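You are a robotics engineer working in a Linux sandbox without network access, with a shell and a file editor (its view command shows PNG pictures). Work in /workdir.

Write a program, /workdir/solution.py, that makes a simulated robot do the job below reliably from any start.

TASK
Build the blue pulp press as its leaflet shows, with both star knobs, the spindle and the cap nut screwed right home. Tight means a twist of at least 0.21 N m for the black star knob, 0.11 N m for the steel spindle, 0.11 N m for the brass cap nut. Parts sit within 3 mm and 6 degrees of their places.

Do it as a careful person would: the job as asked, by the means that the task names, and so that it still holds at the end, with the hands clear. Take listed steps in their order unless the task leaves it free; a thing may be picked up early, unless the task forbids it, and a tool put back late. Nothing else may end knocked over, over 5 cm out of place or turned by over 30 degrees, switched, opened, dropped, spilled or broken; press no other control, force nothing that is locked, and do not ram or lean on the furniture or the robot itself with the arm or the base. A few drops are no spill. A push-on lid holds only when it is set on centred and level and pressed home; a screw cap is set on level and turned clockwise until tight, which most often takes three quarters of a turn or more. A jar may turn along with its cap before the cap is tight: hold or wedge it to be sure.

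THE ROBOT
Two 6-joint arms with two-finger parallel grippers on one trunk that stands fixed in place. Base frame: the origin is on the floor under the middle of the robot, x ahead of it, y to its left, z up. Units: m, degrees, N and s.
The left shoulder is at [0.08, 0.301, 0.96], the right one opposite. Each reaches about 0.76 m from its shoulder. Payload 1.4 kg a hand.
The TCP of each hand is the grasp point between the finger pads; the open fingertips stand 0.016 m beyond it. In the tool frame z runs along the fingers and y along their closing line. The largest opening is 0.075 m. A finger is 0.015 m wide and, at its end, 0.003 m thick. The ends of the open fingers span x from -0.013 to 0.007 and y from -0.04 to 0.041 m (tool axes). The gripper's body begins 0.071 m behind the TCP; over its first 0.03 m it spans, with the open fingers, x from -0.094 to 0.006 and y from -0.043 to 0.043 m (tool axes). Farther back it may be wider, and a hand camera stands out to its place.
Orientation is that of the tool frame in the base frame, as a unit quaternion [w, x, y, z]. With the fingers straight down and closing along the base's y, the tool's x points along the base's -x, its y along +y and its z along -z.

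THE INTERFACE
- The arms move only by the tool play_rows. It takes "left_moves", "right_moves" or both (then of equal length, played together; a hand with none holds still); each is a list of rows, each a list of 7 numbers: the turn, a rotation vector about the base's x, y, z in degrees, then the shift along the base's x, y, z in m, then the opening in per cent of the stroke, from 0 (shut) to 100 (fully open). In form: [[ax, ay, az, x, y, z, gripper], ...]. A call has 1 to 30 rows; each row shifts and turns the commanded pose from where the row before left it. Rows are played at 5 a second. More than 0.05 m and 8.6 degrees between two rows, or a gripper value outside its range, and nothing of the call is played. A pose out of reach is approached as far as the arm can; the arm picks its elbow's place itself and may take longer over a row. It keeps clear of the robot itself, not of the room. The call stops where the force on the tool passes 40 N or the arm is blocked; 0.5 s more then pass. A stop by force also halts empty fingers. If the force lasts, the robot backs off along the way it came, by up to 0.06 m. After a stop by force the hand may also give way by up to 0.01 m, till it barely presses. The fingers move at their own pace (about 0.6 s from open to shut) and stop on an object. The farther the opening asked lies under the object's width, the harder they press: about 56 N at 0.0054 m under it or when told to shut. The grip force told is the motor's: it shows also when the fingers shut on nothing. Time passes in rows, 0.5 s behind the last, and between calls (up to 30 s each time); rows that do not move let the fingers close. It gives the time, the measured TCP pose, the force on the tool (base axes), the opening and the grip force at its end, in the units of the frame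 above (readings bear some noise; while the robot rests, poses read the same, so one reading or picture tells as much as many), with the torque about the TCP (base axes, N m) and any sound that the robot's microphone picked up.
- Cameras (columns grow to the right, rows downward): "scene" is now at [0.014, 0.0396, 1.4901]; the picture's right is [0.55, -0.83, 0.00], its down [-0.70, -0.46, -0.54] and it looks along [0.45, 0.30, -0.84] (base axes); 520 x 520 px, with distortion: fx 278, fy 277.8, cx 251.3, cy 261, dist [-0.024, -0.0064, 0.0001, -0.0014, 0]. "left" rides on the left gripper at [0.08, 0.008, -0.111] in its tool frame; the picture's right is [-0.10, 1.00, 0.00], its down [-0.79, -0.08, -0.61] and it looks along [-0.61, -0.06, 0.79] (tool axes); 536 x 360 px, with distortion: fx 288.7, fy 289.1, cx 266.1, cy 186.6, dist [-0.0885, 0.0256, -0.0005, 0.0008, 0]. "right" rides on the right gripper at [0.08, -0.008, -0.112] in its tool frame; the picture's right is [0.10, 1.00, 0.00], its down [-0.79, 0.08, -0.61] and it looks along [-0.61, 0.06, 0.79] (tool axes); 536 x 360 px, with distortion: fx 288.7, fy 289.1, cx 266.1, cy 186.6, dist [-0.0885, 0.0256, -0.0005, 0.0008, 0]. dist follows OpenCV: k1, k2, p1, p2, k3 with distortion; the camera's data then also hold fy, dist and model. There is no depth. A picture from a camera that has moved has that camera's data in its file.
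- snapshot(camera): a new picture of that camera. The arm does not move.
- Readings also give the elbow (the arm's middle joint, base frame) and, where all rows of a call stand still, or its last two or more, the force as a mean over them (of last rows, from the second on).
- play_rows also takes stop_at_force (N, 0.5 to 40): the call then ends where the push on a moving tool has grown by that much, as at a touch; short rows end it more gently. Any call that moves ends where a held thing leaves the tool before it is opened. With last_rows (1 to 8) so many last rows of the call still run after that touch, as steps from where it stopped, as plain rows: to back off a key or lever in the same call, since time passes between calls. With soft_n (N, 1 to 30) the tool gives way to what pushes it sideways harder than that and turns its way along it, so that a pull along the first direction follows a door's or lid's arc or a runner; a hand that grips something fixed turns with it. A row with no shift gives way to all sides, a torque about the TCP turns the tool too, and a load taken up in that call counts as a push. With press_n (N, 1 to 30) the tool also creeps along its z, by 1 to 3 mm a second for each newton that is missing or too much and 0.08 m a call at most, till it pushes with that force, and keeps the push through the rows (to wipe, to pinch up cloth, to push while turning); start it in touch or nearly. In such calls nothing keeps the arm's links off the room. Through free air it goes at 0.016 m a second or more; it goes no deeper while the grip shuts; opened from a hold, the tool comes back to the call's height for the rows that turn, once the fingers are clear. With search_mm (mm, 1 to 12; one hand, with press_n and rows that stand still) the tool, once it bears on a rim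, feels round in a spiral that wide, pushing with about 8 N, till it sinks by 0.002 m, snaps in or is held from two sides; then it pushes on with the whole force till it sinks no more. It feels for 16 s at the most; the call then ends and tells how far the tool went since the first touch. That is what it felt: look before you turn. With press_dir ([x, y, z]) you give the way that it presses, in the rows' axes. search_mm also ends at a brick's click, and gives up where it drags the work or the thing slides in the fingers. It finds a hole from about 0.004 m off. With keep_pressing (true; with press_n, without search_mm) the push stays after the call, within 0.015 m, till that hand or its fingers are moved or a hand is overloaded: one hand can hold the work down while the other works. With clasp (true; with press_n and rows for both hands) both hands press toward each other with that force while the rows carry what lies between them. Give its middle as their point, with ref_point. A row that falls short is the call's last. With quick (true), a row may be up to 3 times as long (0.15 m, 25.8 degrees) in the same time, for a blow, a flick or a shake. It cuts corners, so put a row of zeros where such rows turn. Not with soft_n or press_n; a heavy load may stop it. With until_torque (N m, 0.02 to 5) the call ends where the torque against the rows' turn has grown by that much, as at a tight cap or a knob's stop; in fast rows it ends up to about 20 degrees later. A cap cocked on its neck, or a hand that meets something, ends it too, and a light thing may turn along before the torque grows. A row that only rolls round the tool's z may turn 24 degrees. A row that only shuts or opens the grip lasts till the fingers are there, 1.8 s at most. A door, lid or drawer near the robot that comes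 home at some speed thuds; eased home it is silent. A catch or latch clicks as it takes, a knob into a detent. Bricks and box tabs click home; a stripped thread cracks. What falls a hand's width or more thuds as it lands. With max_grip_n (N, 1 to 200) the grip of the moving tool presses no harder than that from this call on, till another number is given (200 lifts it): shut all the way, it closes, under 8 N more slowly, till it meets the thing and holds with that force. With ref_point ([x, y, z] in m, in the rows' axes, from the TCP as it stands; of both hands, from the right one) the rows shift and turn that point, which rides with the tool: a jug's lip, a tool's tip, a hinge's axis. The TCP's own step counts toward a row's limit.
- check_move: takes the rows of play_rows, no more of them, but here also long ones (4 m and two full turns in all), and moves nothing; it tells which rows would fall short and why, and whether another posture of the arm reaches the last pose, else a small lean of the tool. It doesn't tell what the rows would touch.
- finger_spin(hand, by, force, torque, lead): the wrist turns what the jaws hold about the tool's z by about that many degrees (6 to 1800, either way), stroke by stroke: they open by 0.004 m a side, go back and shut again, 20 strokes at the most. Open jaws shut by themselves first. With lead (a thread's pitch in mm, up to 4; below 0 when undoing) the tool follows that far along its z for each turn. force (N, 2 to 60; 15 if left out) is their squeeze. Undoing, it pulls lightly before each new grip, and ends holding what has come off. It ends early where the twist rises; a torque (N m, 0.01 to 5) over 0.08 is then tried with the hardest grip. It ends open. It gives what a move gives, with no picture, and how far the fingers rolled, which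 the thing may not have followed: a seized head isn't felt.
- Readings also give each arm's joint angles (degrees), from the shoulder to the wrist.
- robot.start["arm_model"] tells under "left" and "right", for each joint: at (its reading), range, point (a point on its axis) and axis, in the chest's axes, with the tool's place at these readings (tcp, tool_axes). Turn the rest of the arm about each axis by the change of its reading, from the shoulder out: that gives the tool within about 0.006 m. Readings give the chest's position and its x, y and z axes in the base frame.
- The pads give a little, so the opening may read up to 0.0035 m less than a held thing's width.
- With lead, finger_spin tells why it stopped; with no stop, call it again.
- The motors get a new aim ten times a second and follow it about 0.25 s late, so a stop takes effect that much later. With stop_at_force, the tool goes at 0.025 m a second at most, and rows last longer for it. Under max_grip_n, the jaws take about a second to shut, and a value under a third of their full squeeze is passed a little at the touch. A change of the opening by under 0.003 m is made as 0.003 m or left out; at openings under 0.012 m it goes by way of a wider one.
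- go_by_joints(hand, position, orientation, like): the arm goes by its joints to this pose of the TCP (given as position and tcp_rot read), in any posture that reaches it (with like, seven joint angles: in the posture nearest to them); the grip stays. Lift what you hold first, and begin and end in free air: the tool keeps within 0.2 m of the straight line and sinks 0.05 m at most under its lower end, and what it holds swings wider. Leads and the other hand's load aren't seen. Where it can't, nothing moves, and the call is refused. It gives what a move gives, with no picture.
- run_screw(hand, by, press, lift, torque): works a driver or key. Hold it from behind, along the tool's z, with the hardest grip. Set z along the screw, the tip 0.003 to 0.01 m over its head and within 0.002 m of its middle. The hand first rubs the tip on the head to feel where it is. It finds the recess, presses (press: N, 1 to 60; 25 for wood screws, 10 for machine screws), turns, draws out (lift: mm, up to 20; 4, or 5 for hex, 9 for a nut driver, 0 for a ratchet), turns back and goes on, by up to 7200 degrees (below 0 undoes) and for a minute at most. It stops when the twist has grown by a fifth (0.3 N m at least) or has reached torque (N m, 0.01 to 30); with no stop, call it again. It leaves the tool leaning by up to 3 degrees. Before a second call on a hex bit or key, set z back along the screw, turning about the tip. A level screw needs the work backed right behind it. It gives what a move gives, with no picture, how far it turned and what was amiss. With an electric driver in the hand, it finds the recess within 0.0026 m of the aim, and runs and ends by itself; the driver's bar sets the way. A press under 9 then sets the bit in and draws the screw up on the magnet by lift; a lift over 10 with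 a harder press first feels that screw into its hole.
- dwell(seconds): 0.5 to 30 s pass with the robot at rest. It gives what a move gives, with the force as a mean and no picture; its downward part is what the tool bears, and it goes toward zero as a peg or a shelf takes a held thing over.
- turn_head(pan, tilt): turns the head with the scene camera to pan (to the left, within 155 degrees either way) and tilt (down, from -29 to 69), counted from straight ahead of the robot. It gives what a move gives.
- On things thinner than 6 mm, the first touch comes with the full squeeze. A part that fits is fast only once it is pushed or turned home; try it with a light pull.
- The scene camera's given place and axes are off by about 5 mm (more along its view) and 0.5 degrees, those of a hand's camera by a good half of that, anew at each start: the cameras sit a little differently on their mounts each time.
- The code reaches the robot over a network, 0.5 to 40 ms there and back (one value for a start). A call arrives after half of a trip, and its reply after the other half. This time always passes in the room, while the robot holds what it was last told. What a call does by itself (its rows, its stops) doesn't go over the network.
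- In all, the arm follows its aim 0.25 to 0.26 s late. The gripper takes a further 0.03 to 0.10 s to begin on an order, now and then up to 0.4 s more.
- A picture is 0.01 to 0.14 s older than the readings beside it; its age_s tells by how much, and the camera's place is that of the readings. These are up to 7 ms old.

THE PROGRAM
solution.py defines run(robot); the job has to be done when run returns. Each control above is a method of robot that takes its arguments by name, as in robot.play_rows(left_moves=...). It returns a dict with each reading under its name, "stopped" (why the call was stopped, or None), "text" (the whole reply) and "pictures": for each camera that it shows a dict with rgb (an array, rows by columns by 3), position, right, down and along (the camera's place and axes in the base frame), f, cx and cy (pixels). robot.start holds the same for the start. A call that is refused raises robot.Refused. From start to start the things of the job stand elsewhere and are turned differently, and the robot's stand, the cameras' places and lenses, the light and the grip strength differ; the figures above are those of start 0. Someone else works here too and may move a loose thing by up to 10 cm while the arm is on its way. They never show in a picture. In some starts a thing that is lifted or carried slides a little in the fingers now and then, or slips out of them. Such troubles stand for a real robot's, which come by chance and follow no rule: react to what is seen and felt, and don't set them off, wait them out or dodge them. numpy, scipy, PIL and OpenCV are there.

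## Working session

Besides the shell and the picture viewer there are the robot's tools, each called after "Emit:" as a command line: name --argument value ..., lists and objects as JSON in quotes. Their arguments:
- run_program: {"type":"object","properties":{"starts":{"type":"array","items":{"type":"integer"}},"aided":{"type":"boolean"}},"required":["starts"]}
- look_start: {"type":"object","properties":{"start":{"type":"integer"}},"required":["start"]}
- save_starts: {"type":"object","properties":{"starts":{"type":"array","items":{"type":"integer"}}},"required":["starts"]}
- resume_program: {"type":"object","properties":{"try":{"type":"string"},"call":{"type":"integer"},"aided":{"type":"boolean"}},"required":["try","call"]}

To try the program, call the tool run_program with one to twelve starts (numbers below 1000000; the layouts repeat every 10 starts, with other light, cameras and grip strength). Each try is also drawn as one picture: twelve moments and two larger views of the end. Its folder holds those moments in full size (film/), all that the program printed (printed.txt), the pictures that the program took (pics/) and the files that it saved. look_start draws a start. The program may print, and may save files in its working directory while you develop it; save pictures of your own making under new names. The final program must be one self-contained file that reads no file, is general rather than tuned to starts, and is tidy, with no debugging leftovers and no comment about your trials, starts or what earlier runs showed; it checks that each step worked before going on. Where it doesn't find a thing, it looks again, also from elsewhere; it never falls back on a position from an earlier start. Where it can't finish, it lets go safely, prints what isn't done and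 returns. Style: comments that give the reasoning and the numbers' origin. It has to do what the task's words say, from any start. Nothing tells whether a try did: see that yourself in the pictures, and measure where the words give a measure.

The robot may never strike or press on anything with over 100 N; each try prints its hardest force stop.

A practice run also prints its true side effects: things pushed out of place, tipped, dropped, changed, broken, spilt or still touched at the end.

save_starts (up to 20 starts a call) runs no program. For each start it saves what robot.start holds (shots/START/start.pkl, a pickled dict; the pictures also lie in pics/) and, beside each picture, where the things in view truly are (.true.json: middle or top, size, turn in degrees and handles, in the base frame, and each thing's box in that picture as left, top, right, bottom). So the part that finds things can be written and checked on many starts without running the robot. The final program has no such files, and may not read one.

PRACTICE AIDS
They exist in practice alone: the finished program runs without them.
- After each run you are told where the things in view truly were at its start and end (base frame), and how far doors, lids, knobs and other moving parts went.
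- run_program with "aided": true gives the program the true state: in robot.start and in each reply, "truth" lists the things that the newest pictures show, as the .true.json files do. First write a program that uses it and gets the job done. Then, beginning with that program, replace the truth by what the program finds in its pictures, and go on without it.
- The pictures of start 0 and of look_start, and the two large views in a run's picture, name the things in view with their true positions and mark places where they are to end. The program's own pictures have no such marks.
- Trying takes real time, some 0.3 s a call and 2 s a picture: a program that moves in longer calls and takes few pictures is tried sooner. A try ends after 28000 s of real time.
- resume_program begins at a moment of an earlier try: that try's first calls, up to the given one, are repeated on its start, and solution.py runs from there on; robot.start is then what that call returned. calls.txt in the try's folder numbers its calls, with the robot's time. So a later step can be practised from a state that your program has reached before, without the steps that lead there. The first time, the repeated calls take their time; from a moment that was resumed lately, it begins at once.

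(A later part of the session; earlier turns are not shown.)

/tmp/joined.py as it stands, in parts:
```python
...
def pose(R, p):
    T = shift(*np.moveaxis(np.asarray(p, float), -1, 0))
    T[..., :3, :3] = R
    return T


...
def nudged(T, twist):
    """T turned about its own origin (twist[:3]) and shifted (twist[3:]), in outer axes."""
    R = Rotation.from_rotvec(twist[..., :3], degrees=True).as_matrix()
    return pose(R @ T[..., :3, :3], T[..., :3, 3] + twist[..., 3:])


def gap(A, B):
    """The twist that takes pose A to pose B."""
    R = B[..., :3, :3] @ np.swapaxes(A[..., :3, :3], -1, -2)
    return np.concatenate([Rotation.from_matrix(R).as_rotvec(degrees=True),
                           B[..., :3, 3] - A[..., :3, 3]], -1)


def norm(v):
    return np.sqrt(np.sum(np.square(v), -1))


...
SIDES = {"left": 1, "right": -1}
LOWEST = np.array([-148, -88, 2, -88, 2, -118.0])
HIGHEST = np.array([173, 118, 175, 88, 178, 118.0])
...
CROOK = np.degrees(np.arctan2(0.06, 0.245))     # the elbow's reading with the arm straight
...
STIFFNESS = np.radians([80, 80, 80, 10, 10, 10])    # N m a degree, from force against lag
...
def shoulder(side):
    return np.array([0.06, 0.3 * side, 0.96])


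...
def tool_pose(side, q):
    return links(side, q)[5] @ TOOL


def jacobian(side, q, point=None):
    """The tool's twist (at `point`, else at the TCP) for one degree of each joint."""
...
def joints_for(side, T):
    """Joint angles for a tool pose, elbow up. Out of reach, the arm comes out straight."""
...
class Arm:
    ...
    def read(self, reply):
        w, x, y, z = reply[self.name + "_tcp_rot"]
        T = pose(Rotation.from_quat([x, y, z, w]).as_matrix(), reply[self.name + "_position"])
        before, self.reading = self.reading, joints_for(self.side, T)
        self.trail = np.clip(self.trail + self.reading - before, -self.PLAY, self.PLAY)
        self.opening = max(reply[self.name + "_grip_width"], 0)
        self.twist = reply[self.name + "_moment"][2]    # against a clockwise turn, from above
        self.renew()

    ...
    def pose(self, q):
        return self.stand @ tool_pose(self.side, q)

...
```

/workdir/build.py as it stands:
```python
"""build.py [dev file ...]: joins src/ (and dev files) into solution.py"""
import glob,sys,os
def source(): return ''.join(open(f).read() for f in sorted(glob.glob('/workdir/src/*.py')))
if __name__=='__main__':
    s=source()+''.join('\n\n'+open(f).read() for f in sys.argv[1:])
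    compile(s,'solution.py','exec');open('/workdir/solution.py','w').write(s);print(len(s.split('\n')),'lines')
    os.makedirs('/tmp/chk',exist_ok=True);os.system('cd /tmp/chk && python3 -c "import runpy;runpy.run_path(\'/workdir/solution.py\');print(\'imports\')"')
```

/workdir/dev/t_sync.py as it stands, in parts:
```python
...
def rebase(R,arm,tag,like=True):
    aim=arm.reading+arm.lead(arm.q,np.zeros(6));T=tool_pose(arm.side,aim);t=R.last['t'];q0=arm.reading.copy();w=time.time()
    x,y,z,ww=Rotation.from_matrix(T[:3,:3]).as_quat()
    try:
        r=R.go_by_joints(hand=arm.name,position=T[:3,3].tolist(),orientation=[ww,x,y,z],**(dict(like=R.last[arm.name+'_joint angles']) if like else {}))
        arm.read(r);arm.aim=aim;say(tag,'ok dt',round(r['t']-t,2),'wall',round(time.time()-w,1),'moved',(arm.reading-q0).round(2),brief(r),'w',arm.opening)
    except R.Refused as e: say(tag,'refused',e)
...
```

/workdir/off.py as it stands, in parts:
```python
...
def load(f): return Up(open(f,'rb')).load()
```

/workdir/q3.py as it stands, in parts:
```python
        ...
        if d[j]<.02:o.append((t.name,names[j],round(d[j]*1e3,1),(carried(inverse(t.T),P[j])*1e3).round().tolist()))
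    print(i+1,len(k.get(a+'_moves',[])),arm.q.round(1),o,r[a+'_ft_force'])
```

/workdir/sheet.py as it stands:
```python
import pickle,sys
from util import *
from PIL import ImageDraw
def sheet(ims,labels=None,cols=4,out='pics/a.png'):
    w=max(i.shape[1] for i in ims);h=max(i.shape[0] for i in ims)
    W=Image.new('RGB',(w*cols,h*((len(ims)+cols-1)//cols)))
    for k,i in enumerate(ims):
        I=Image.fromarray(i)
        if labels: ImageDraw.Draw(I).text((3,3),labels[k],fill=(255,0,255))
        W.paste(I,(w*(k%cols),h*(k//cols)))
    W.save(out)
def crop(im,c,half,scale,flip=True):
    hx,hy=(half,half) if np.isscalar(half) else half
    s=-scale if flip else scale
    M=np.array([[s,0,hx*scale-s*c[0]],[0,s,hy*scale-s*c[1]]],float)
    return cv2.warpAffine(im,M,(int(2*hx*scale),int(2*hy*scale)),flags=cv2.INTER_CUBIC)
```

View /workdir/pics/a.png

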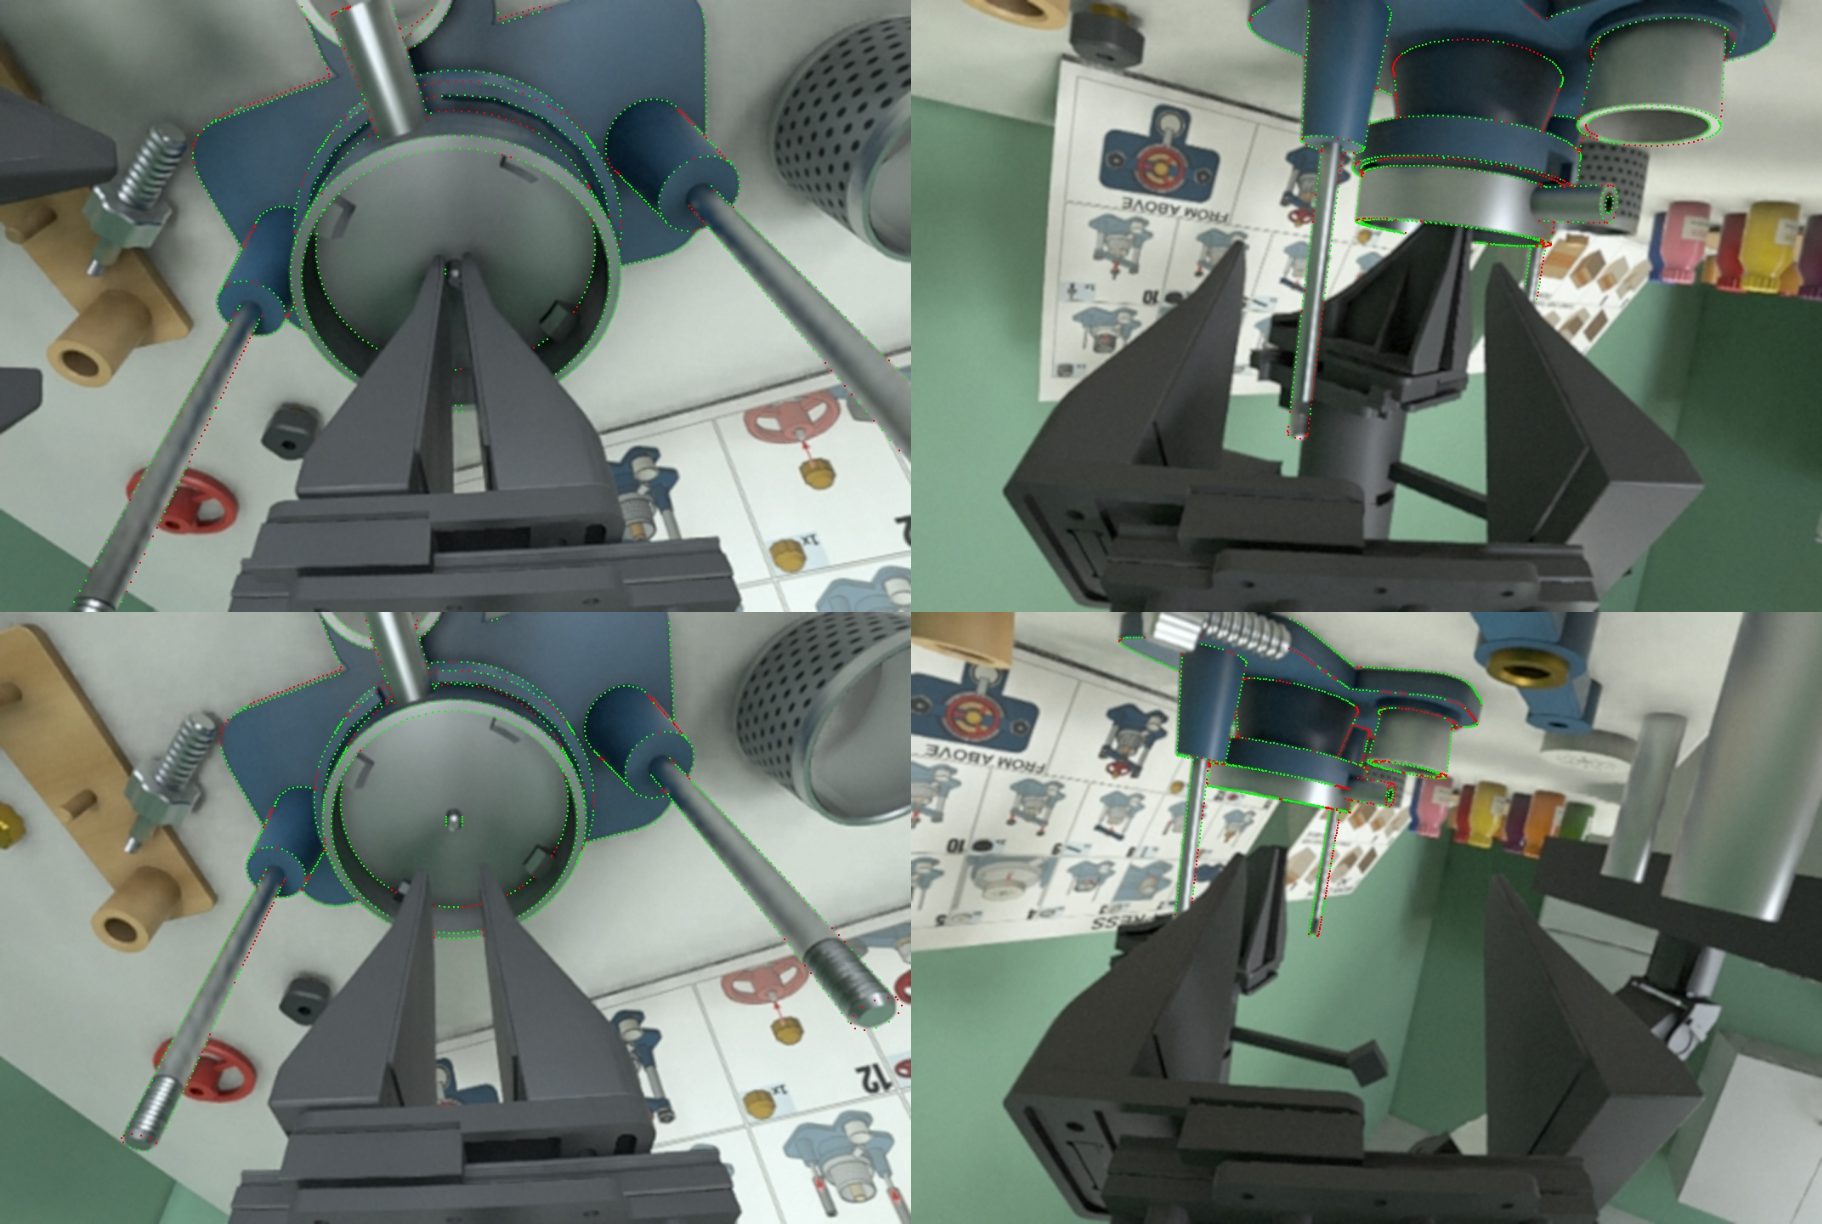

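```bash
cd /workdir; cat > q5.py <<'E'
from off import *
run,nid,ai,lo,hi=sys.argv[1],*map(int,sys.argv[2:6])
D=load(f'runs/{run}/calls.pkl');C=D['calls']
N=load(f'runs/{run}/my/%03d.pkl'%nid);arm=N['arms'][ai];k_=arm.name
# commanded pose from the rows
w,x,y,z=pickle.load(open('shots/0/start.pkl','rb'))[k_+'_tcp_rot']
print('learnt',arm.learnt.round(2).tolist(),'aim',arm.aim)
T=tool_pose(arm.side,arm.aim)
for i in range(lo,hi):
    n,k,r=C[i]
    if k_+'_moves' not in k: continue
    for row in k[k_+'_moves']: T=nudged(T,np.array(row[:6]))
    b=arm.reading;arm.read(r);a=joints_for(arm.side,T)
    print(i+1,len(k[k_+'_moves']),'q',arm.reading.round(1),'dq',(arm.reading-b).round(1),'aim-q',(a-arm.reading).round(1),'read',np.array(r[k_+'_joint angles'])[[0,1,3,4,5,6]])
E
python3 q5.py 024_start50 182 0 1330 1343; python3 q5.py 024_start58 75 0 545 554;python3 q5.py 024_start56 87 0 681 691
```

```text
learnt [[0.01, -1.5, 1.5, -1.5, 0.24, -0.25], [0.52, -1.13, 1.5, -1.13, 0.28, -0.25]] aim [ 0.07 64.83 55.93 30.14 89.35 -1.3 ]
1331 3 q [-0.9 64.3 51.7 33.5 88.  -0.3] dq [-0.3 -0.  -0.   0.1  0.  -0.1] aim-q [-0.4  0.4  2.7 -1.4  0.3 -1.1] read [-0.9 64.3 51.8 33.4 88.  -0.4]
1332 3 q [-1.4 64.3 51.8 33.4 88.  -0.7] dq [-0.6  0.   0.1 -0.1  0.  -0.3] aim-q [-0.2  0.7  3.1 -1.2  0.3 -1.1] read [-1.4 64.4 51.8 33.4 88.  -0.6]
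1333 3 q [-1.4 65.1 51.6 34.1 87.9 -0.5] dq [ 0.   0.8 -0.2  0.7 -0.2  0.2] aim-q [ 0.2  0.2  3.8 -2.1  0.4  0.4] read [-1.4 65.1 51.8 34.  87.9 -0.5]
1334 1 q [-1.3 65.1 49.4 35.1 87.8 -0.5] dq [ 0.1 -0.  -2.2  1.  -0.  -0. ] aim-q [ 0.2 -1.3  3.7 -2.3  0.3 -0.2] read [-1.3 65.  49.6 35.  87.9 -0.6]
1335 10 q [-0.7 66.1 53.8 29.8 88.5 -0.1] dq [ 0.6  1.   4.4 -5.3  0.6  0.4] aim-q [ 0.7  0.4  3.8 -3.1  1.   0.4] read [-0.7 66.2 53.8 29.8 88.5  0. ]
1336 3 q [-1.1 66.2 53.6 29.9 88.4 -0.1] dq [-0.3  0.1 -0.2  0.1 -0.1 -0.1] aim-q [-0.2  0.3  2.6 -1.4  0.4 -1.1] read [-1.1 66.2 53.7 29.8 88.3 -0.2]
1337 3 q [-1.1 66.3 53.6 30.1 88.4 -0.2] dq [-0.   0.  -0.   0.2 -0.  -0. ] aim-q [-0.4  0.5  3.  -1.6  0.3 -0.2] read [-1.1 66.2 53.7 30.1 88.4 -0.1]
1338 3 q [-1.2 67.  53.7 30.9 88.3 -0.2] dq [-0.1  0.7  0.1  0.7 -0.  -0. ] aim-q [-0.4  0.1  3.  -2.1  0.3 -1.1] read [-1.2 67.  53.6 30.9 88.3 -0.2]
1339 3 q [-1.3 67.  50.3 31.6 88.3 -0.1] dq [-0.1  0.  -3.4  0.7 -0.1  0. ] aim-q [-0.3 -1.4  3.7 -2.   0.3 -0.3] read [-1.3 66.9 50.5 31.5 88.3 -0.1]
1340 3 q [-1.1 67.2 50.6 32.9 88.4 -0. ] dq [0.2 0.2 0.2 1.3 0.1 0.1] aim-q [ 0.1  0.4  2.6 -1.3  0.1  0.4] read [-1.1 67.2 50.5 33.  88.3 -0.1]
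1341 3 q [-1.1 67.8 50.5 33.1 88.3 -0.1] dq [ 0.1  0.6 -0.1  0.2 -0.1 -0.1] aim-q [ 0.2  0.4  2.9 -1.5  0.4 -0.1] read [-1.1 67.8 50.5 33.1 88.3 -0.1]
1342 1 q [-1.1 67.8 48.6 34.1 88.3 -0.1] dq [-0.  -0.  -1.9  1.  -0.   0. ] aim-q [ 0.3 -1.3  3.4 -2.3  0.3 -0.3] read [-1.1 67.7 48.7 34.  88.3 -0.1]
1343 1 q [-1.  67.7 48.6 33.8 88.4 -0.1] dq [ 0.1 -0.1  0.  -0.3  0.1  0. ] aim-q [ 0.2 -1.3  3.4 -2.   0.1 -0.3] read [-1.  67.7 48.6 33.8 88.3 -0.1]
learnt [[0.2, -0.26, -0.26, 0.17, -0.21, -0.13], [-0.05, -0.1, -0.23, 0.34, 0.36, 0.13]] aim [ 48.28  68.83  24.16  52.27 155.38  48.76]
546 1 q [ 47.8  66.   27.7  50.  154.1  47.9] dq [-0.  -0.   0.1  0.2  0.   0.2] aim-q [ 0.1 -0.2 -0.3  0.1  0.1 -0.2] read [ 47.8  65.8  27.9  49.8 154.1  47.8]
547 9 q [ 47.9  71.3  21.6  51.3 154.9  49.7] dq [ 0.   5.4 -6.1  1.3  0.8  1.8] aim-q [ 0.1 -1.   5.  -2.9  1.2  0.4] read [ 47.8  70.7  22.8  50.6 154.8  49.6]
548 3 q [ 47.9  70.4  23.4  51.6 154.8  49.4] dq [ 0.1 -0.9  1.8  0.3 -0.1 -0.3] aim-q [ 0.4  0.4 -0.7  1.6  0.2  0.1] read [ 47.9  70.3  23.6  51.5 154.8  49.6]
549 3 q [ 47.9  71.7  19.7  53.7 154.8  49.5] dq [-0.   1.3 -3.7  2.1 -0.   0. ] aim-q [ 0.1 -1.7  3.6 -2.1  0.1 -0.2] read [ 47.9  71.3  20.4  53.3 154.8  49.5]
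550 3 q [ 47.9  71.3  25.   52.6 155.2  49.4] dq [ 0.1 -0.5  5.3 -1.   0.4 -0.1] aim-q [ 0.   1.6 -1.   1.  -0.3 -0.9] read [ 47.9  71.4  24.7  52.7 155.2  49.3]
551 3 q [ 48.1  71.3  19.1  52.9 155.1  49.3] dq [ 0.2  0.  -5.9  0.2 -0.1 -0.1] aim-q [ 0.3 -2.2  4.2 -1.8  0.2 -0. ] read [ 48.1  71.6  18.4  53.3 155.1  49.5]
552 3 q [ 47.9  72.4  20.2  54.4 155.2  49.7] dq [-0.2  1.1  1.2  1.6  0.1  0.3] aim-q [-0.2  0.3  0.3  0.2 -0.1  0.7] read [ 47.9  71.8  21.6  53.6 155.2  49.6]
553 3 q [ 47.8  73.1  16.   56.3 155.1  50.8] dq [-0.1  0.7 -4.2  1.8 -0.1  1.2] aim-q [-0.3 -1.1  4.  -1.8  0.2  0.8] read [ 47.8  72.4  17.5  55.5 155.2  50.8]
554 1 q [ 47.9  72.2  19.   55.8 155.3  50.6] dq [ 0.1 -0.9  3.  -0.5  0.1 -0.2] aim-q [-0.   0.5  0.7  0.5 -0.   0.1] read [ 47.9  72.9  17.6  56.7 155.2  50.7]
learnt [[0.08, -0.34, 0.08, -1.06, -0.25, 0.04], [-0.29, -0.1, 0.9, -0.36, -0.13, -0.2]] aim [58.3  68.48 54.27 16.15 86.9  -3.61]
682 4 q [58.2 67.3 51.2 18.2 88.1 -2.8] dq [ 0.1 -0.3 -0.8 -0.3  0.1  0. ] aim-q [ 0.1 -2.  -0.  -0.4 -0.3 -0.1] read [58.2 67.3 51.1 18.2 88.1 -2.8]
683 1 q [58.2 67.6 50.8 18.4 88.1 -2.8] dq [-0.1  0.3 -0.4  0.3 -0.1  0. ] aim-q [-0.  -0.5  0.9 -1.  -0.1 -0.1] read [58.1 67.4 51.1 18.2 88.  -2.8]
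684 9 q [58.1 69.1 52.8 14.9 88.5 -2.6] dq [-0.   1.6  2.  -3.5  0.5  0.2] aim-q [-0.1  1.1  2.5 -2.4  0.6  0.7] read [58.1 69.2 52.7 14.9 88.6 -2.6]
685 3 q [58.1 68.9 52.2 14.8 88.4 -2.5] dq [-0.1 -0.2 -0.6 -0.1 -0.1  0.1] aim-q [-0.  -0.2 -0.1 -0.8 -0.1  0.7] read [58.1 69.  52.1 14.9 88.4 -2.4]
686 3 q [58.  69.1 51.9 15.1 88.4 -2.4] dq [-0.   0.1 -0.3  0.2 -0.   0.1] aim-q [-0.1 -0.5  2.4 -1.1 -0.2  0.9] read [58.  69.1 52.  14.9 88.4 -2.4]
687 3 q [58.  69.1 52.  15.1 88.4 -2.2] dq [ 0.   0.1  0.1  0.1 -0.   0.2] aim-q [-0.1 -0.4  2.7 -0.9 -0.2  0.9] read [58.  69.1 52.2 14.9 88.4 -2.3]
688 3 q [58.1 69.1 52.9 14.7 88.4 -2.2] dq [ 0.1 -0.1  0.9 -0.4  0.1 -0. ] aim-q [-0.2 -0.3  2.1 -0.5 -0.3 -0.1] read [58.1 69.1 52.7 14.9 88.4 -2.3]
689 3 q [58.1 68.9 51.6 15.3 88.4 -2.3] dq [ 0.  -0.1 -1.3  0.6 -0.  -0.1] aim-q [-0.1 -1.8  1.9 -1.4 -0.2 -0. ] read [58.1 68.9 51.6 15.3 88.4 -2.3]
690 3 q [58.1 69.1 51.6 15.3 88.4 -2.3] dq [-0.   0.1 -0.   0.  -0.1 -0. ] aim-q [-0.1 -0.5  2.4 -0.9 -0.1 -0. ] read [58.1 69.  51.7 15.3 88.4 -2.3]
691 1 q [58.  69.1 51.3 15.4 88.4 -2.4] dq [-0.1 -0.  -0.3  0.   0.  -0.1] aim-q [ 0.  -0.4  0.9 -0.9 -0.2 -0. ] read [58.  69.  51.6 15.2 88.4 -2.3]
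```

```bash
cd /workdir; cat dev/t_sync.py; cat > q6.py <<'E'
from off import *
run,k_=sys.argv[1],sys.argv[2];side=SIDES[k_]
D=load(f'runs/{run}/calls.pkl');C=D['calls']
def P(r):
    w,x,y,z=r[k_+'_tcp_rot'];return pose(Rotation.from_quat([x,y,z,w]).as_matrix(),r[k_+'_position'])
T=None;acc=[]
for i,(n,k,r) in enumerate(C):
    if T is None:
        M=[m for m in D['moves'] if m['arm']==k_][0]
        if k_+'_moves' in k:
            T=tool_pose(side,M['aim']) if np.allclose(joints_for(side,P(r)),M['read']) else None
        continue
    if n=='go_by_joints' and k['hand']==k_:
        w,x,y,z=k['orientation'];T=pose(Rotation.from_quat([x,y,z,w]).as_matrix(),k['position'])
        print(i+1,'REBASE  asked - read',(gap(P(r),T)*[1,1,1,1e3,1e3,1e3]).round(1),r['text'][:150].replace('\n',' '));acc=[]
    if k_+'_moves' not in k: continue
    for row in k[k_+'_moves']: T=nudged(T,np.array(row[:6]))
    if np.any(np.array(k[k_+'_moves'][-1][:6])):continue
    q=joints_for(side,P(r));J=jacobian(side,q);w=np.r_[r[k_+'_moment'],np.degrees(r[k_+'_ft_force'])]
    dq=-J.T@w/STIFFNESS
    acc.append(gap(tool_pose(side,q+dq),T))
    if len(acc)==40: print(i+1,(np.median(acc,0)*[1,1,1,1e3,1e3,1e3]).round(1),(np.std(acc,0)*[1,1,1,1e3,1e3,1e3]).round(1));acc=[]
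E
python3 q6.py 024_start50 left; python3 q6.py 024_start56 left
```

```text
def brief(r): return [l for l in r['text'].split('\n') if not re.match(r'(t|left_\w+|right_\w+|left_joint angles|right_joint angles|chest \w+|head pan, tilt|truth)\b.*:',l) or len(l.split(':')[0])>=22]
def rebase(R,arm,tag,like=True):
    aim=arm.reading+arm.lead(arm.q,np.zeros(6));T=tool_pose(arm.side,aim);t=R.last['t'];q0=arm.reading.copy();w=time.time()
    x,y,z,ww=Rotation.from_matrix(T[:3,:3]).as_quat()
    try:
        r=R.go_by_joints(hand=arm.name,position=T[:3,3].tolist(),orientation=[ww,x,y,z],**(dict(like=R.last[arm.name+'_joint angles']) if like else {}))
        arm.read(r);arm.aim=aim;say(tag,'ok dt',round(r['t']-t,2),'wall',round(time.time()-w,1),'moved',(arm.reading-q0).round(2),brief(r),'w',arm.opening)
    except R.Refused as e: say(tag,'refused',e)
def probe(arm,tag):
    q=arm.q.copy();L=arm.learnt.copy()
    arm.move([q+3],0.5,free=False);a=q+3-arm.q;arm.move([q],0.5,free=False);b=q-arm.q
    say(tag,'miss up',a.round(2),'down',b.round(2),'mean',((a+b)/2).round(2))
def run(robot):
    R=Tap(robot);s=Job(R)
    try:
        for a in s.arms: s.park(a)
        s.find_base();arm=s.arms[0];s.sight_base(arm,[])
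        say('check',R.check_move(left_moves=[[0,0,0,0,0,0,100]])['text'][:600])
        say('check',R.check_move(left_moves=[[0,0,0,1.,0,0,100]])['text'][:900])
        probe(arm,'first');probe(arm,'second')
        rebase(R,arm,'free');probe(arm,'after rebase')
        arm.read(R.play_rows(left_moves=[[0,0,4,0.0,0.01,0.02,100]]));probe(arm,'desynced')
        rebase(R,arm,'free2');probe(arm,'after rebase');rebase(R,arm,'nolike',False);probe(arm,'after rebase')
        # zero-length stop
        try: r=R.play_rows(left_moves=[[0,0,0,0,0,0.0002,100]],stop_at_force=0.5);say('tiny',brief(r));arm.read(r)
        except R.Refused as e: say(e)
        # low over the table
        s.surveyed=True;p=carried(s.base.T,[-0.02,-0.17,0]);T=shift(*p)@turn('z',bearing(p-shoulder(1)))@turn('y',-20.)@DOWN
        arm.move(arm.line(shift(z=.2)@T),.6)
        for h in (.08,.05,.03):
            arm.move(arm.line(shift(z=h)@T),.4);rebase(R,arm,'table %.2f'%h)
        arm.rise(.2)
        # fingers round a rod
        p=carried(s.base.T,[-0.075,0,0.176]);T=shift(*p)@turn('z',bearing(p-shoulder(1)))@turn('y',-35.)@DOWN
        arm.move(arm.line(shift(z=.08)@T),.6)
        for h in (.04,.0):
            arm.move(arm.line(shift(z=h)@T),.4);rebase(R,arm,'rod %.2f'%h)
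        arm.rise(.08);arm.grip(0,15);rebase(R,arm,'shut');arm.grip(.03);rebase(R,arm,'part')
        # out of reach
        q=arm.q.copy();q[3]=92;arm.move([q],.5,free=False);say(brief(R.last),arm.q-arm.offset);q[3]=70;arm.move([q],.5,free=False);probe(arm,'after limit');rebase(R,arm,'limit');probe(arm,'after rebase')
    except Exception: say(traceback.format_exc())
111 [-1.   1.5  0.1 -4.6 -4.  -0.7] [ 2.7  5.8  0.8 21.1  9.4 10.1]
185 [-0.7  0.2  0.1  1.6 -1.6 -0.9] [ 2.4  2.5  0.7 10.5  7.7  3.1]
278 [-0.4 -0.2  0.1  1.2 -1.1 -0.9] [ 2.4  3.7  0.8 14.1  9.   3.9]
368 [-0.5  0.9  0.1 -3.7 -1.  -5.2] [ 2.5  3.5  0.7 13.5  8.7  7. ]
444 [ 0.3 -0.1  0.  -0.2  0.1 -4.6] [ 2.5  3.6  0.6 13.2  8.9  8.9]
473 REBASE  asked - read [-0.3 -0.8 -0.   2.  -0.2  2.7] t: 841.0 left_position: [0.432, 0.2173, 0.8553] left_tcp_rot: [0.211, 0.249, 0.943, -0.07] left_ft_force: [-0.8, -1.2, -0.5] left_moment: [0.06, 0.03,
551 [ 0.   0.5  0.  -3.7  1.  -2.2] [ 2.   5.7  0.4 19.6  6.8 12. ]
628 [ 0.2 -0.  -0.  -1.2  0.2  0. ] [ 2.3  5.1  1.1 18.8  8.2  9.7]
687 [ 3.3 -7.   1.3 24.6  9.3  2. ] [ 1.6  2.6  2.  11.   7.8  1.2]
731 [ 3.  -7.5 -1.7 27.1  4.7  1. ] [ 2.3  5.1  1.3 19.1  9.   3.3]
776 [ 3.4 -6.8 -1.5 23.8  6.1  0.4] [ 3.1  6.   1.5 22.  11.6  4.7]
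849 [ 0.3  1.  -0.  -2.2 -3.8 -7. ] [ 1.9  6.2  0.8 21.8  6.2 16.3]
892 [  0.4   9.1  -0.4 -33.4  -2.7 -18.9] [ 2.   4.2  0.6 17.   6.2  5.9]
935 [ -0.8   9.7  -0.5 -38.2  -2.8 -19. ] [ 1.9  8.4  0.6 31.3  5.5 13.1]
1005 [-0.4 -0.1 -0.2 -0.8 -3.6 -5.5] [ 2.2 10.3  0.8 37.5  9.  15.7]
1088 [ 0.6 -0.8 -0.2 -0.1 -0.1 -4.2] [ 1.9  8.5  1.1 31.6  7.7 15.4]
1160 [ 0.3  0.9 -0.2 -4.4 -1.6 -4.6] [ 2.5  4.   0.9 13.6  8.5  7.7]
1203 [  0.9   7.5  -0.1 -29.5   0.2 -15. ] [ 2.8  3.6  0.4 13.1  9.1  4.4]
1245 [ -0.2   6.5  -0.3 -27.   -0.4 -15.5] [ 2.8  7.   0.5 25.   9.4 12.2]
1306 [ 1.7 -1.1 -0.3 -3.5  3.9 -7.9] [ 1.8  7.3  0.5 25.9  6.1 14.4]
1373 [  0.2   1.6  -0.3  -9.3  -0.5 -14.7] [ 1.   7.2  0.6 26.5  3.9 21.2]
1432 [ 0.4  0.3 -0.3 -3.5  0.8 -5.6] [ 1.7  4.8  0.5 16.2  5.6  8.6]
1475 [  0.7   7.9  -0.2 -32.4   2.2 -14.9] [ 3.   3.6  0.3 12.3 11.2  4.1]
1521 [  0.1   4.2  -0.2 -18.2  -0.9 -11.2] [ 1.9  7.5  0.5 25.3  7.  11.2]
111 [-0.1  0.9 -0.  -3.3  0.5 -2. ] [ 2.7  4.9  0.7 17.5  8.7 10.5]
184 [-0.4 -0.8  0.   2.9 -1.4  1.9] [ 2.1  5.   0.7 19.9  8.5 10.4]
255 [-0.6 -0.8 -0.   4.2 -1.9  4.2] [ 1.1  5.   0.5 18.3  4.6 13.2]
327 [ 0.  -0.6 -0.1  0.8 -0.   4.4] [ 1.9  5.6  0.8 17.5  6.6 19.2]
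399 [  1.3   3.1  -0.2 -10.    3.3  -6.1] [ 3.   7.   0.6 23.2  9.9 19.3]
457 [  0.9   4.   -0.2  -7.3   0.6 -17.3] [ 1.7  7.3  0.6 24.4  5.5 17.2]
516 REBASE  asked - read [-0.4  1.1 -0.1 -1.5 -0.2 -6.1] t: 880.0 left_position: [0.5121, 0.1961, 0.9522] left_tcp_rot: [0.203, -0.517, 0.819, 0.143] left_ft_force: [0.4, -0.2, 1.0] left_moment: [0.05, 0.02,
563 [  0.4  11.1   0.1 -40.7   2.9 -20.8] [ 3.4  9.   0.6 31.4 12.8 17.2]
605 [  0.1  10.9  -0.2 -39.7   2.  -21.5] [ 3.5  9.1  0.5 32.9 11.6 19.2]
646 [ -0.6   8.3  -0.2 -29.4  -0.5 -17.2] [ 3.2 11.2  0.5 40.5 11.3 22.9]
704 [-0.8 -0.2 -0.1 -0.8  0.3 -2.6] [ 4.8  9.   0.6 32.3 16.5 23.6]
767 [  1.5   4.6   0.1 -16.7   8.4 -13.6] [ 6.2  9.6  0.6 31.3 21.7 25.2]
810 [  6.2  12.   -0.1 -41.6  21.4 -30.5] [ 4.3  3.8  0.4 12.8 16.3 10.2]
851 [  2.8   9.6  -0.5 -33.1  10.5 -22.8] [ 7.6 10.5  0.4 35.8 25.9 32.2]
936 [ 1.1  1.3 -0.1 -5.5  3.8  0.8] [ 5.9  6.9  1.2 22.5 21.7 20.1]
986 [  0.5   8.6   0.1 -28.1   4.7 -15.9] [ 5.2  7.7  0.6 23.  19.1 16.9]
1029 [  5.6  10.3   0.2 -34.   23.9 -21.1] [ 4.3  2.9  0.7  9.  16.4  6.3]
1155 [ 0.2  0.7  0.1 -3.4  6.3  1.9] [ 4.3  6.7  0.8 21.8 15.5 16.8]
1208 [  1.8   6.8  -0.1 -21.3  10.3 -10.2] [ 5.4  7.1  0.8 19.3 19.3 16.6]
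1251 [  7.    8.1   0.8 -26.2  30.1 -12.2] [ 5.4  3.1  1.2  9.1 20.5  5.7]
1263 REBASE  asked - read [ 0.1 -1.1  0.2 -1.1  2.6  5.9] t: 2499.9 left_position: [0.5115, 0.118, 0.9785] left_tcp_rot: [0.375, 0.643, 0.586, -0.32] left_ft_force: [2.5, 0.1, 0.5] left_moment: [-0.03, 0.02, 
1310 [-1.3 -2.4 -0.7  5.8 -4.8 10.2] [ 5.2  5.7  1.1 15.1 17.2 18.8]
```

```bash
cd /workdir; cat > q7.py <<'E'
from off import *
for run,k_ in zip(sys.argv[1::2],sys.argv[2::2]):
    side=SIDES[k_];D=load(f'runs/{run}/calls.pkl');C=D['calls'];print(run,k_)
    idx={}
    for i,(n,k,r) in enumerate(C):
        if k_+'_moves' in k:
            w,x,y,z=r[k_+'_tcp_rot'];idx[tuple(joints_for(side,pose(Rotation.from_quat([x,y,z,w]).as_matrix(),r[k_+'_position'])).round(6))]=i+1
    acc=[]
    for m in D['moves']:
        if m['arm']!=k_ or not m['free'] or m['held'] or (np.abs(m['goal']-m['q0'])>1).sum()<4: continue
        q=m['read'];reach=norm((tool_pose(side,q)[:3,3]-shoulder(side))[:2])
        b=m['aim']-q-m['way']*np.array([0.45,0.3+2.4*reach,1,.8,.85,.8])
        acc.append(np.r_[b,(jacobian(side,q)@b)*[1,1,1,1e3,1e3,1e3]])
        if len(acc)==8: print(idx.get(tuple(q.round(6))),np.median(acc,0)[:6].round(1),np.median(acc,0)[6:].round(1));acc=[]
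E
python3 q7.py 024_start50 left 024_start56 left 024_start55 left 024_start57 left
```

```text
024_start50 left
35 [-0.   0.1 -0.3  0.   0.   0.2] [ 0.  -0.1  0.1  1.1  0.2  0.7]
190 [ 0.   0.1 -0.3  0.2 -0.   0.2] [ 0.1 -0.2  0.1  1.7  0.5  0.2]
518 [-0.1  0.  -0.3 -0.2 -0.1 -0.1] [-0.1 -0.4  0.   1.4  0.1  0.3]
843 [ 0.2 -0.1 -0.2 -0.4  0.2  0.1] [ 0.  -0.4  0.   0.7 -2.1 -0.9]
992 [ 0.3 -1.   1.7 -1.2  0.3  0.1] [ 0.2 -0.4 -0.2 -0.9 -2.4  0.2]
1015 [ 0.3 -1.4  2.2 -1.4  0.  -0. ] [ 0.1 -0.5 -0.3 -1.3 -2.   0.8]
1041 [ 0.2 -1.   1.9 -1.4 -0.1 -0.1] [ 0.  -0.6 -0.3 -0.5 -1.5 -0.3]
1069 [ 0.2 -1.3  1.8 -1.3  0.1 -0.1] [ 0.1 -0.4 -0.2 -1.2 -1.8  0.3]
1347 [ 0.4 -0.4  1.1 -0.9  0.3 -0. ] [ 0.2 -0.3 -0.3 -1.2 -1.9 -2.4]
024_start56 left
37 [-0.1 -0.1 -0.1 -0.1 -0.1 -0.1] [-0.2 -0.4  0.   0.8  0.5  1.1]
279 [ 0.  -0.  -0.3  0.  -0.2 -0. ] [-0.2 -0.3 -0.1  1.9 -0.4  2.3]
678 [-0.1 -0.3 -0.1 -0.1 -0.3  0.1] [-0.4 -0.1 -0.   0.  -0.3  0.5]
950 [-0.  -1.   0.8 -0.5  0.2 -0.2] [ 0.1 -0.5  0.  -0.1  2.8  4.4]
024_start55 left
33 [ 0.  -0.2 -0.1 -0.   0.1 -0. ] [ 0.  -0.3 -0.   1.   0.4  2. ]
322 [ 0.   0.1 -0.5 -0.   0.2 -0.1] [ 0.1 -0.2 -0.1  2.2 -0.4  1.1]
678 [-0.1  0.5 -1.4  0.  -0.1 -0.2] [-0.3 -0.4 -0.   4.7 -1.7  2.6]
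1272 [-0.3 -0.1 -1.2  0.9  0.  -0.5] [-0.1 -0.6 -0.   3.4  0.7  6.6]
024_start57 left
32 [-0.1 -0.2 -0.   0.  -0.1 -0.2] [-0.1 -0.4 -0.1  0.1  0.6  1.8]
236 [-0.  -0.1 -0.5 -0.  -0.2 -0.1] [-0.2 -0.5 -0.1  1.9 -0.6  2.6]
648 [-0.2 -0.3  0.1 -0.6 -0.4 -0.2] [-0.5 -0.7 -0.1  2.2 -0.3  3.8]
```

```bash
cd /workdir; sed -n 845,848p runs/024_start50/calls.txt | cut -c1-400; cat > q8.py <<'E'
from off import *
for run,k_ in zip(sys.argv[1::2],sys.argv[2::2]):
    side=SIDES[k_];D=load(f'runs/{run}/calls.pkl');C=D['calls'];print(run,k_)
    idx={}
    for i,(n,k,r) in enumerate(C):
        if k_+'_moves' in k:
            w,x,y,z=r[k_+'_tcp_rot'];idx[tuple(joints_for(side,pose(Rotation.from_quat([x,y,z,w]).as_matrix(),r[k_+'_position'])).round(6))]=i+1
    for m in D['moves']:
        n=idx.get(tuple(m['read'].round(6)))
        if m['arm']!=k_ or m['pace']!=1.2 or m['rest']!=3 or not 780<n<970: continue
        q=m['read'];reach=norm((tool_pose(side,q)[:3,3]-shoulder(side))[:2])
        b=m['aim']-q-m['way']*np.array([0.45,0.3+2.4*reach,1,.8,.85,.8])
        print(n,'aim',m['aim'].round(1),b.round(1))
E
python3 q8.py 024_start50 left
```

```text
845 1531.3 s play_rows
846 1532.4 s play_rows
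847 1533.6 s play_rows
848 1534.3 s play_rows
024_start50 leftTraceback (most recent call last):
  File "/workdir/q8.py", line 10, in <module>
    if m['arm']!=k_ or m['pace']!=1.2 or m['rest']!=3 or not 780<n<970: continue
                       ^^^^^^^^^^^^^^
ValueError: The truth value of an array with more than one element is ambiguous. Use a.any() or a.all()
```

```bash
cd /workdir; sed -i "s/m\['pace'\]!=1.2 or m\['rest'\]!=3 or/m['pace']!=1.2 or/; s/not 780<n<970/not 780<(n or 0)<970/" q8.py; sed -i "s/or m\['pace'\]!=1.2/or not np.isscalar(m['pace']) or m['pace']!=1.2/" q8.py; python3 q8.py 024_start50 left 2>&1 | awk 'NR%2==0' | cut -c1-150 | head -40
```

```text
855 aim [ -7.5  28.8  81.6  65.2  68.8 -73.7] [ 0.5  0.2  1.5 -1.5  0.6  0.1]
859 aim [ -7.5  28.9  81.7  65.1  68.8 -73.7] [ 0.4  0.2  1.5 -1.3  0.8 -0. ]
863 aim [ -7.5  28.9  81.8  65.   68.8 -73.7] [ 0.5  0.5  1.1 -1.1  0.7  0.2]
869 aim [ -7.4  28.9  81.9  65.   68.8 -73.5] [ 0.5  0.1  1.4 -1.4  0.3  0.1]
873 aim [ -7.4  29.   82.   64.9  68.8 -73.5] [ 0.5  0.4  1.3 -1.3  0.3  0.1]
877 aim [ -7.4  29.   82.1  64.8  68.8 -73.5] [ 0.4 -0.   2.  -2.  -0.  -0. ]
883 aim [ -7.4  29.   82.2  64.6  68.8 -73.5] [ 0.5  0.2  1.5 -1.6  0.1 -0. ]
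887 aim [ -7.4  29.   82.3  64.5  68.8 -73.5] [ 0.6 -0.1  1.9 -2.   0.1  0.4]
891 aim [ -7.4  29.   82.4  64.4  68.8 -73.5] [ 0.5  0.1  1.7 -1.8 -0.2 -0.2]
897 aim [ -7.4  29.1  82.2  64.6  68.8 -73.5] [ 0.5  0.   1.6 -1.6  0.  -0.3]
901 aim [ -7.4  29.1  82.3  64.5  68.8 -73.5] [ 0.5  0.1  1.7 -1.8  0.  -0.1]
905 aim [ -7.4  29.1  82.4  64.4  68.8 -73.5] [ 0.4  0.1  1.6 -1.5 -0.1 -0.4]
911 aim [ -7.4  29.   82.7  64.2  68.9 -73.5] [ 0.4  0.1  1.6 -1.5 -0.1 -0.2]
915 aim [ -7.4  29.   82.8  64.   68.9 -73.5] [ 0.5  0.1  1.6 -1.5  0.  -0.1]
919 aim [ -7.4  29.   82.9  63.9  68.9 -73.5] [ 0.5 -0.   1.7 -1.6  0.1 -0.1]
943 aim [ -1.2  26.5  85.3  60.1 108.   65.9] [ 0.2 -0.7  1.5 -1.3 -0.2 -0. ]
958 aim [ -2.8  23.3  88.1  59.8 107.9  65.6] [ 0.1 -0.8  1.2 -0.9 -0.1  0.2]
```

```bash
cd /workdir; cat > q9.py <<'E'
from off import *
for run,k_ in zip(sys.argv[1::2],sys.argv[2::2]):
    side=SIDES[k_];D=load(f'runs/{run}/calls.pkl');C=D['calls'];print(run,k_)
    def P(r):
        w,x,y,z=r[k_+'_tcp_rot'];return pose(Rotation.from_quat([x,y,z,w]).as_matrix(),r[k_+'_position'])
    T=None;M=[m for m in D['moves'] if m['arm']==k_];reads={tuple(m['read'].round(6)):m for m in M};out=[]
    for i,(n,k,r) in enumerate(C):
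        if n=='go_by_joints' and k['hand']==k_:
            w,x,y,z=k['orientation'];T=pose(Rotation.from_quat([x,y,z,w]).as_matrix(),k['position']);out.append('R%d'%(i+1))
        if k_+'_moves' not in k: continue
        q=joints_for(side,P(r));m=reads.get(tuple(q.round(6)))
        if T is None:
            if m is not None: T=tool_pose(side,m['aim'])
            continue
        Q=[]
        for row in k[k_+'_moves']: T=nudged(T,np.array(row[:6]));Q.append(joints_for(side,T))
        Q=np.array(Q);lo=np.minimum(Q-LOWEST,HIGHEST-Q);lo[:,2]=Q[:,2]-CROOK-8
        if lo.min()<2: out.append('L%d:j%d:%.1f'%(i+1,lo.min(0).argmin(),lo.min()))
        if m is not None and (np.abs(m['goal']-m['q0'])>1).sum()>=5 and not m['held']:
            reach=norm((tool_pose(side,q)[:3,3]-shoulder(side))[:2])
            b=m['aim']-q-m['way']*np.array([0.45,0.3+2.4*reach,1,.8,.85,.8])
            if m['free']: out.append('%d=%.0f'%(i+1,(b[2]-b[1]-b[3])*np.sin(np.radians(q[2]-CROOK)/2)*2.25))
    print(' '.join(out))
E
python3 q9.py 024_start50 left 024_start55 left 024_start57 left 024_start53 left
```

```text
024_start50 left
4=-0 7=-1 9=0 12=-1 15=-0 17=-2 33=-2 35=-1 37=-0 44=-1 47=1 52=-2 185=-2 188=-1 190=1 230=-2 273=-1 364=-1 414=3 463=2 R473 477=-1 479=1 518=-1 557=1 559=-0 563=-0 604=-0 786=-0 788=-1 841=3 972=3 974=4 977=4 979=2 982=2 992=3 994=4 997=4 1003=2 1008=4 1011=4 1013=5 1015=4 1020=3 1026=4 1028=3 1030=3 1032=3 1035=2 1043=4 1045=3 1047=3 1051=1 1057=5 1064=2 1066=4 1069=2 1095=1 1146=3 1269=6 1327=5 1349=6 1413=4 L1524:j3:1.7
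024_start55 left
4=0 6=0 8=1 10=1 12=-2 15=-2 31=0 33=-1 48=-0 89=1 91=-0 108=-2 232=-2 322=-1 343=-3 388=-3 451=-3 507=-3 553=-2 L671:j3:2.0 671=-4 673=-1 678=0 780=-1 782=-1 1009=-4 1015=-2 1025=-3 1209=-2 1272=-3
024_start57 left
4=-0 6=1 8=1 10=1 12=-3 14=-1 30=-2 32=1 40=-0 42=2 44=-0 54=1 98=-1 146=-2 188=-1 236=-1 286=-2 354=1 377=-1 460=3 500=1 510=2 648=5 846=2 872=0 L874:j2:-2.0 R875 L878:j2:0.1 878=0 1012=1 1061=-0 1082=-6
024_start53 left
4=-0 6=1 9=-1 11=-0 13=2 16=0 38=-0 40=-1 54=1 91=-0 157=-0 189=0 242=0 291=0 460=-1 501=0 571=0 597=-2 758=3 812=3 995=-2 L997:j3:0.5 R998 L999:j3:0.5 1000=1 1246=-1 1288=3 1358=-0 L1499:j3:0.5 L1501:j3:0.5
```

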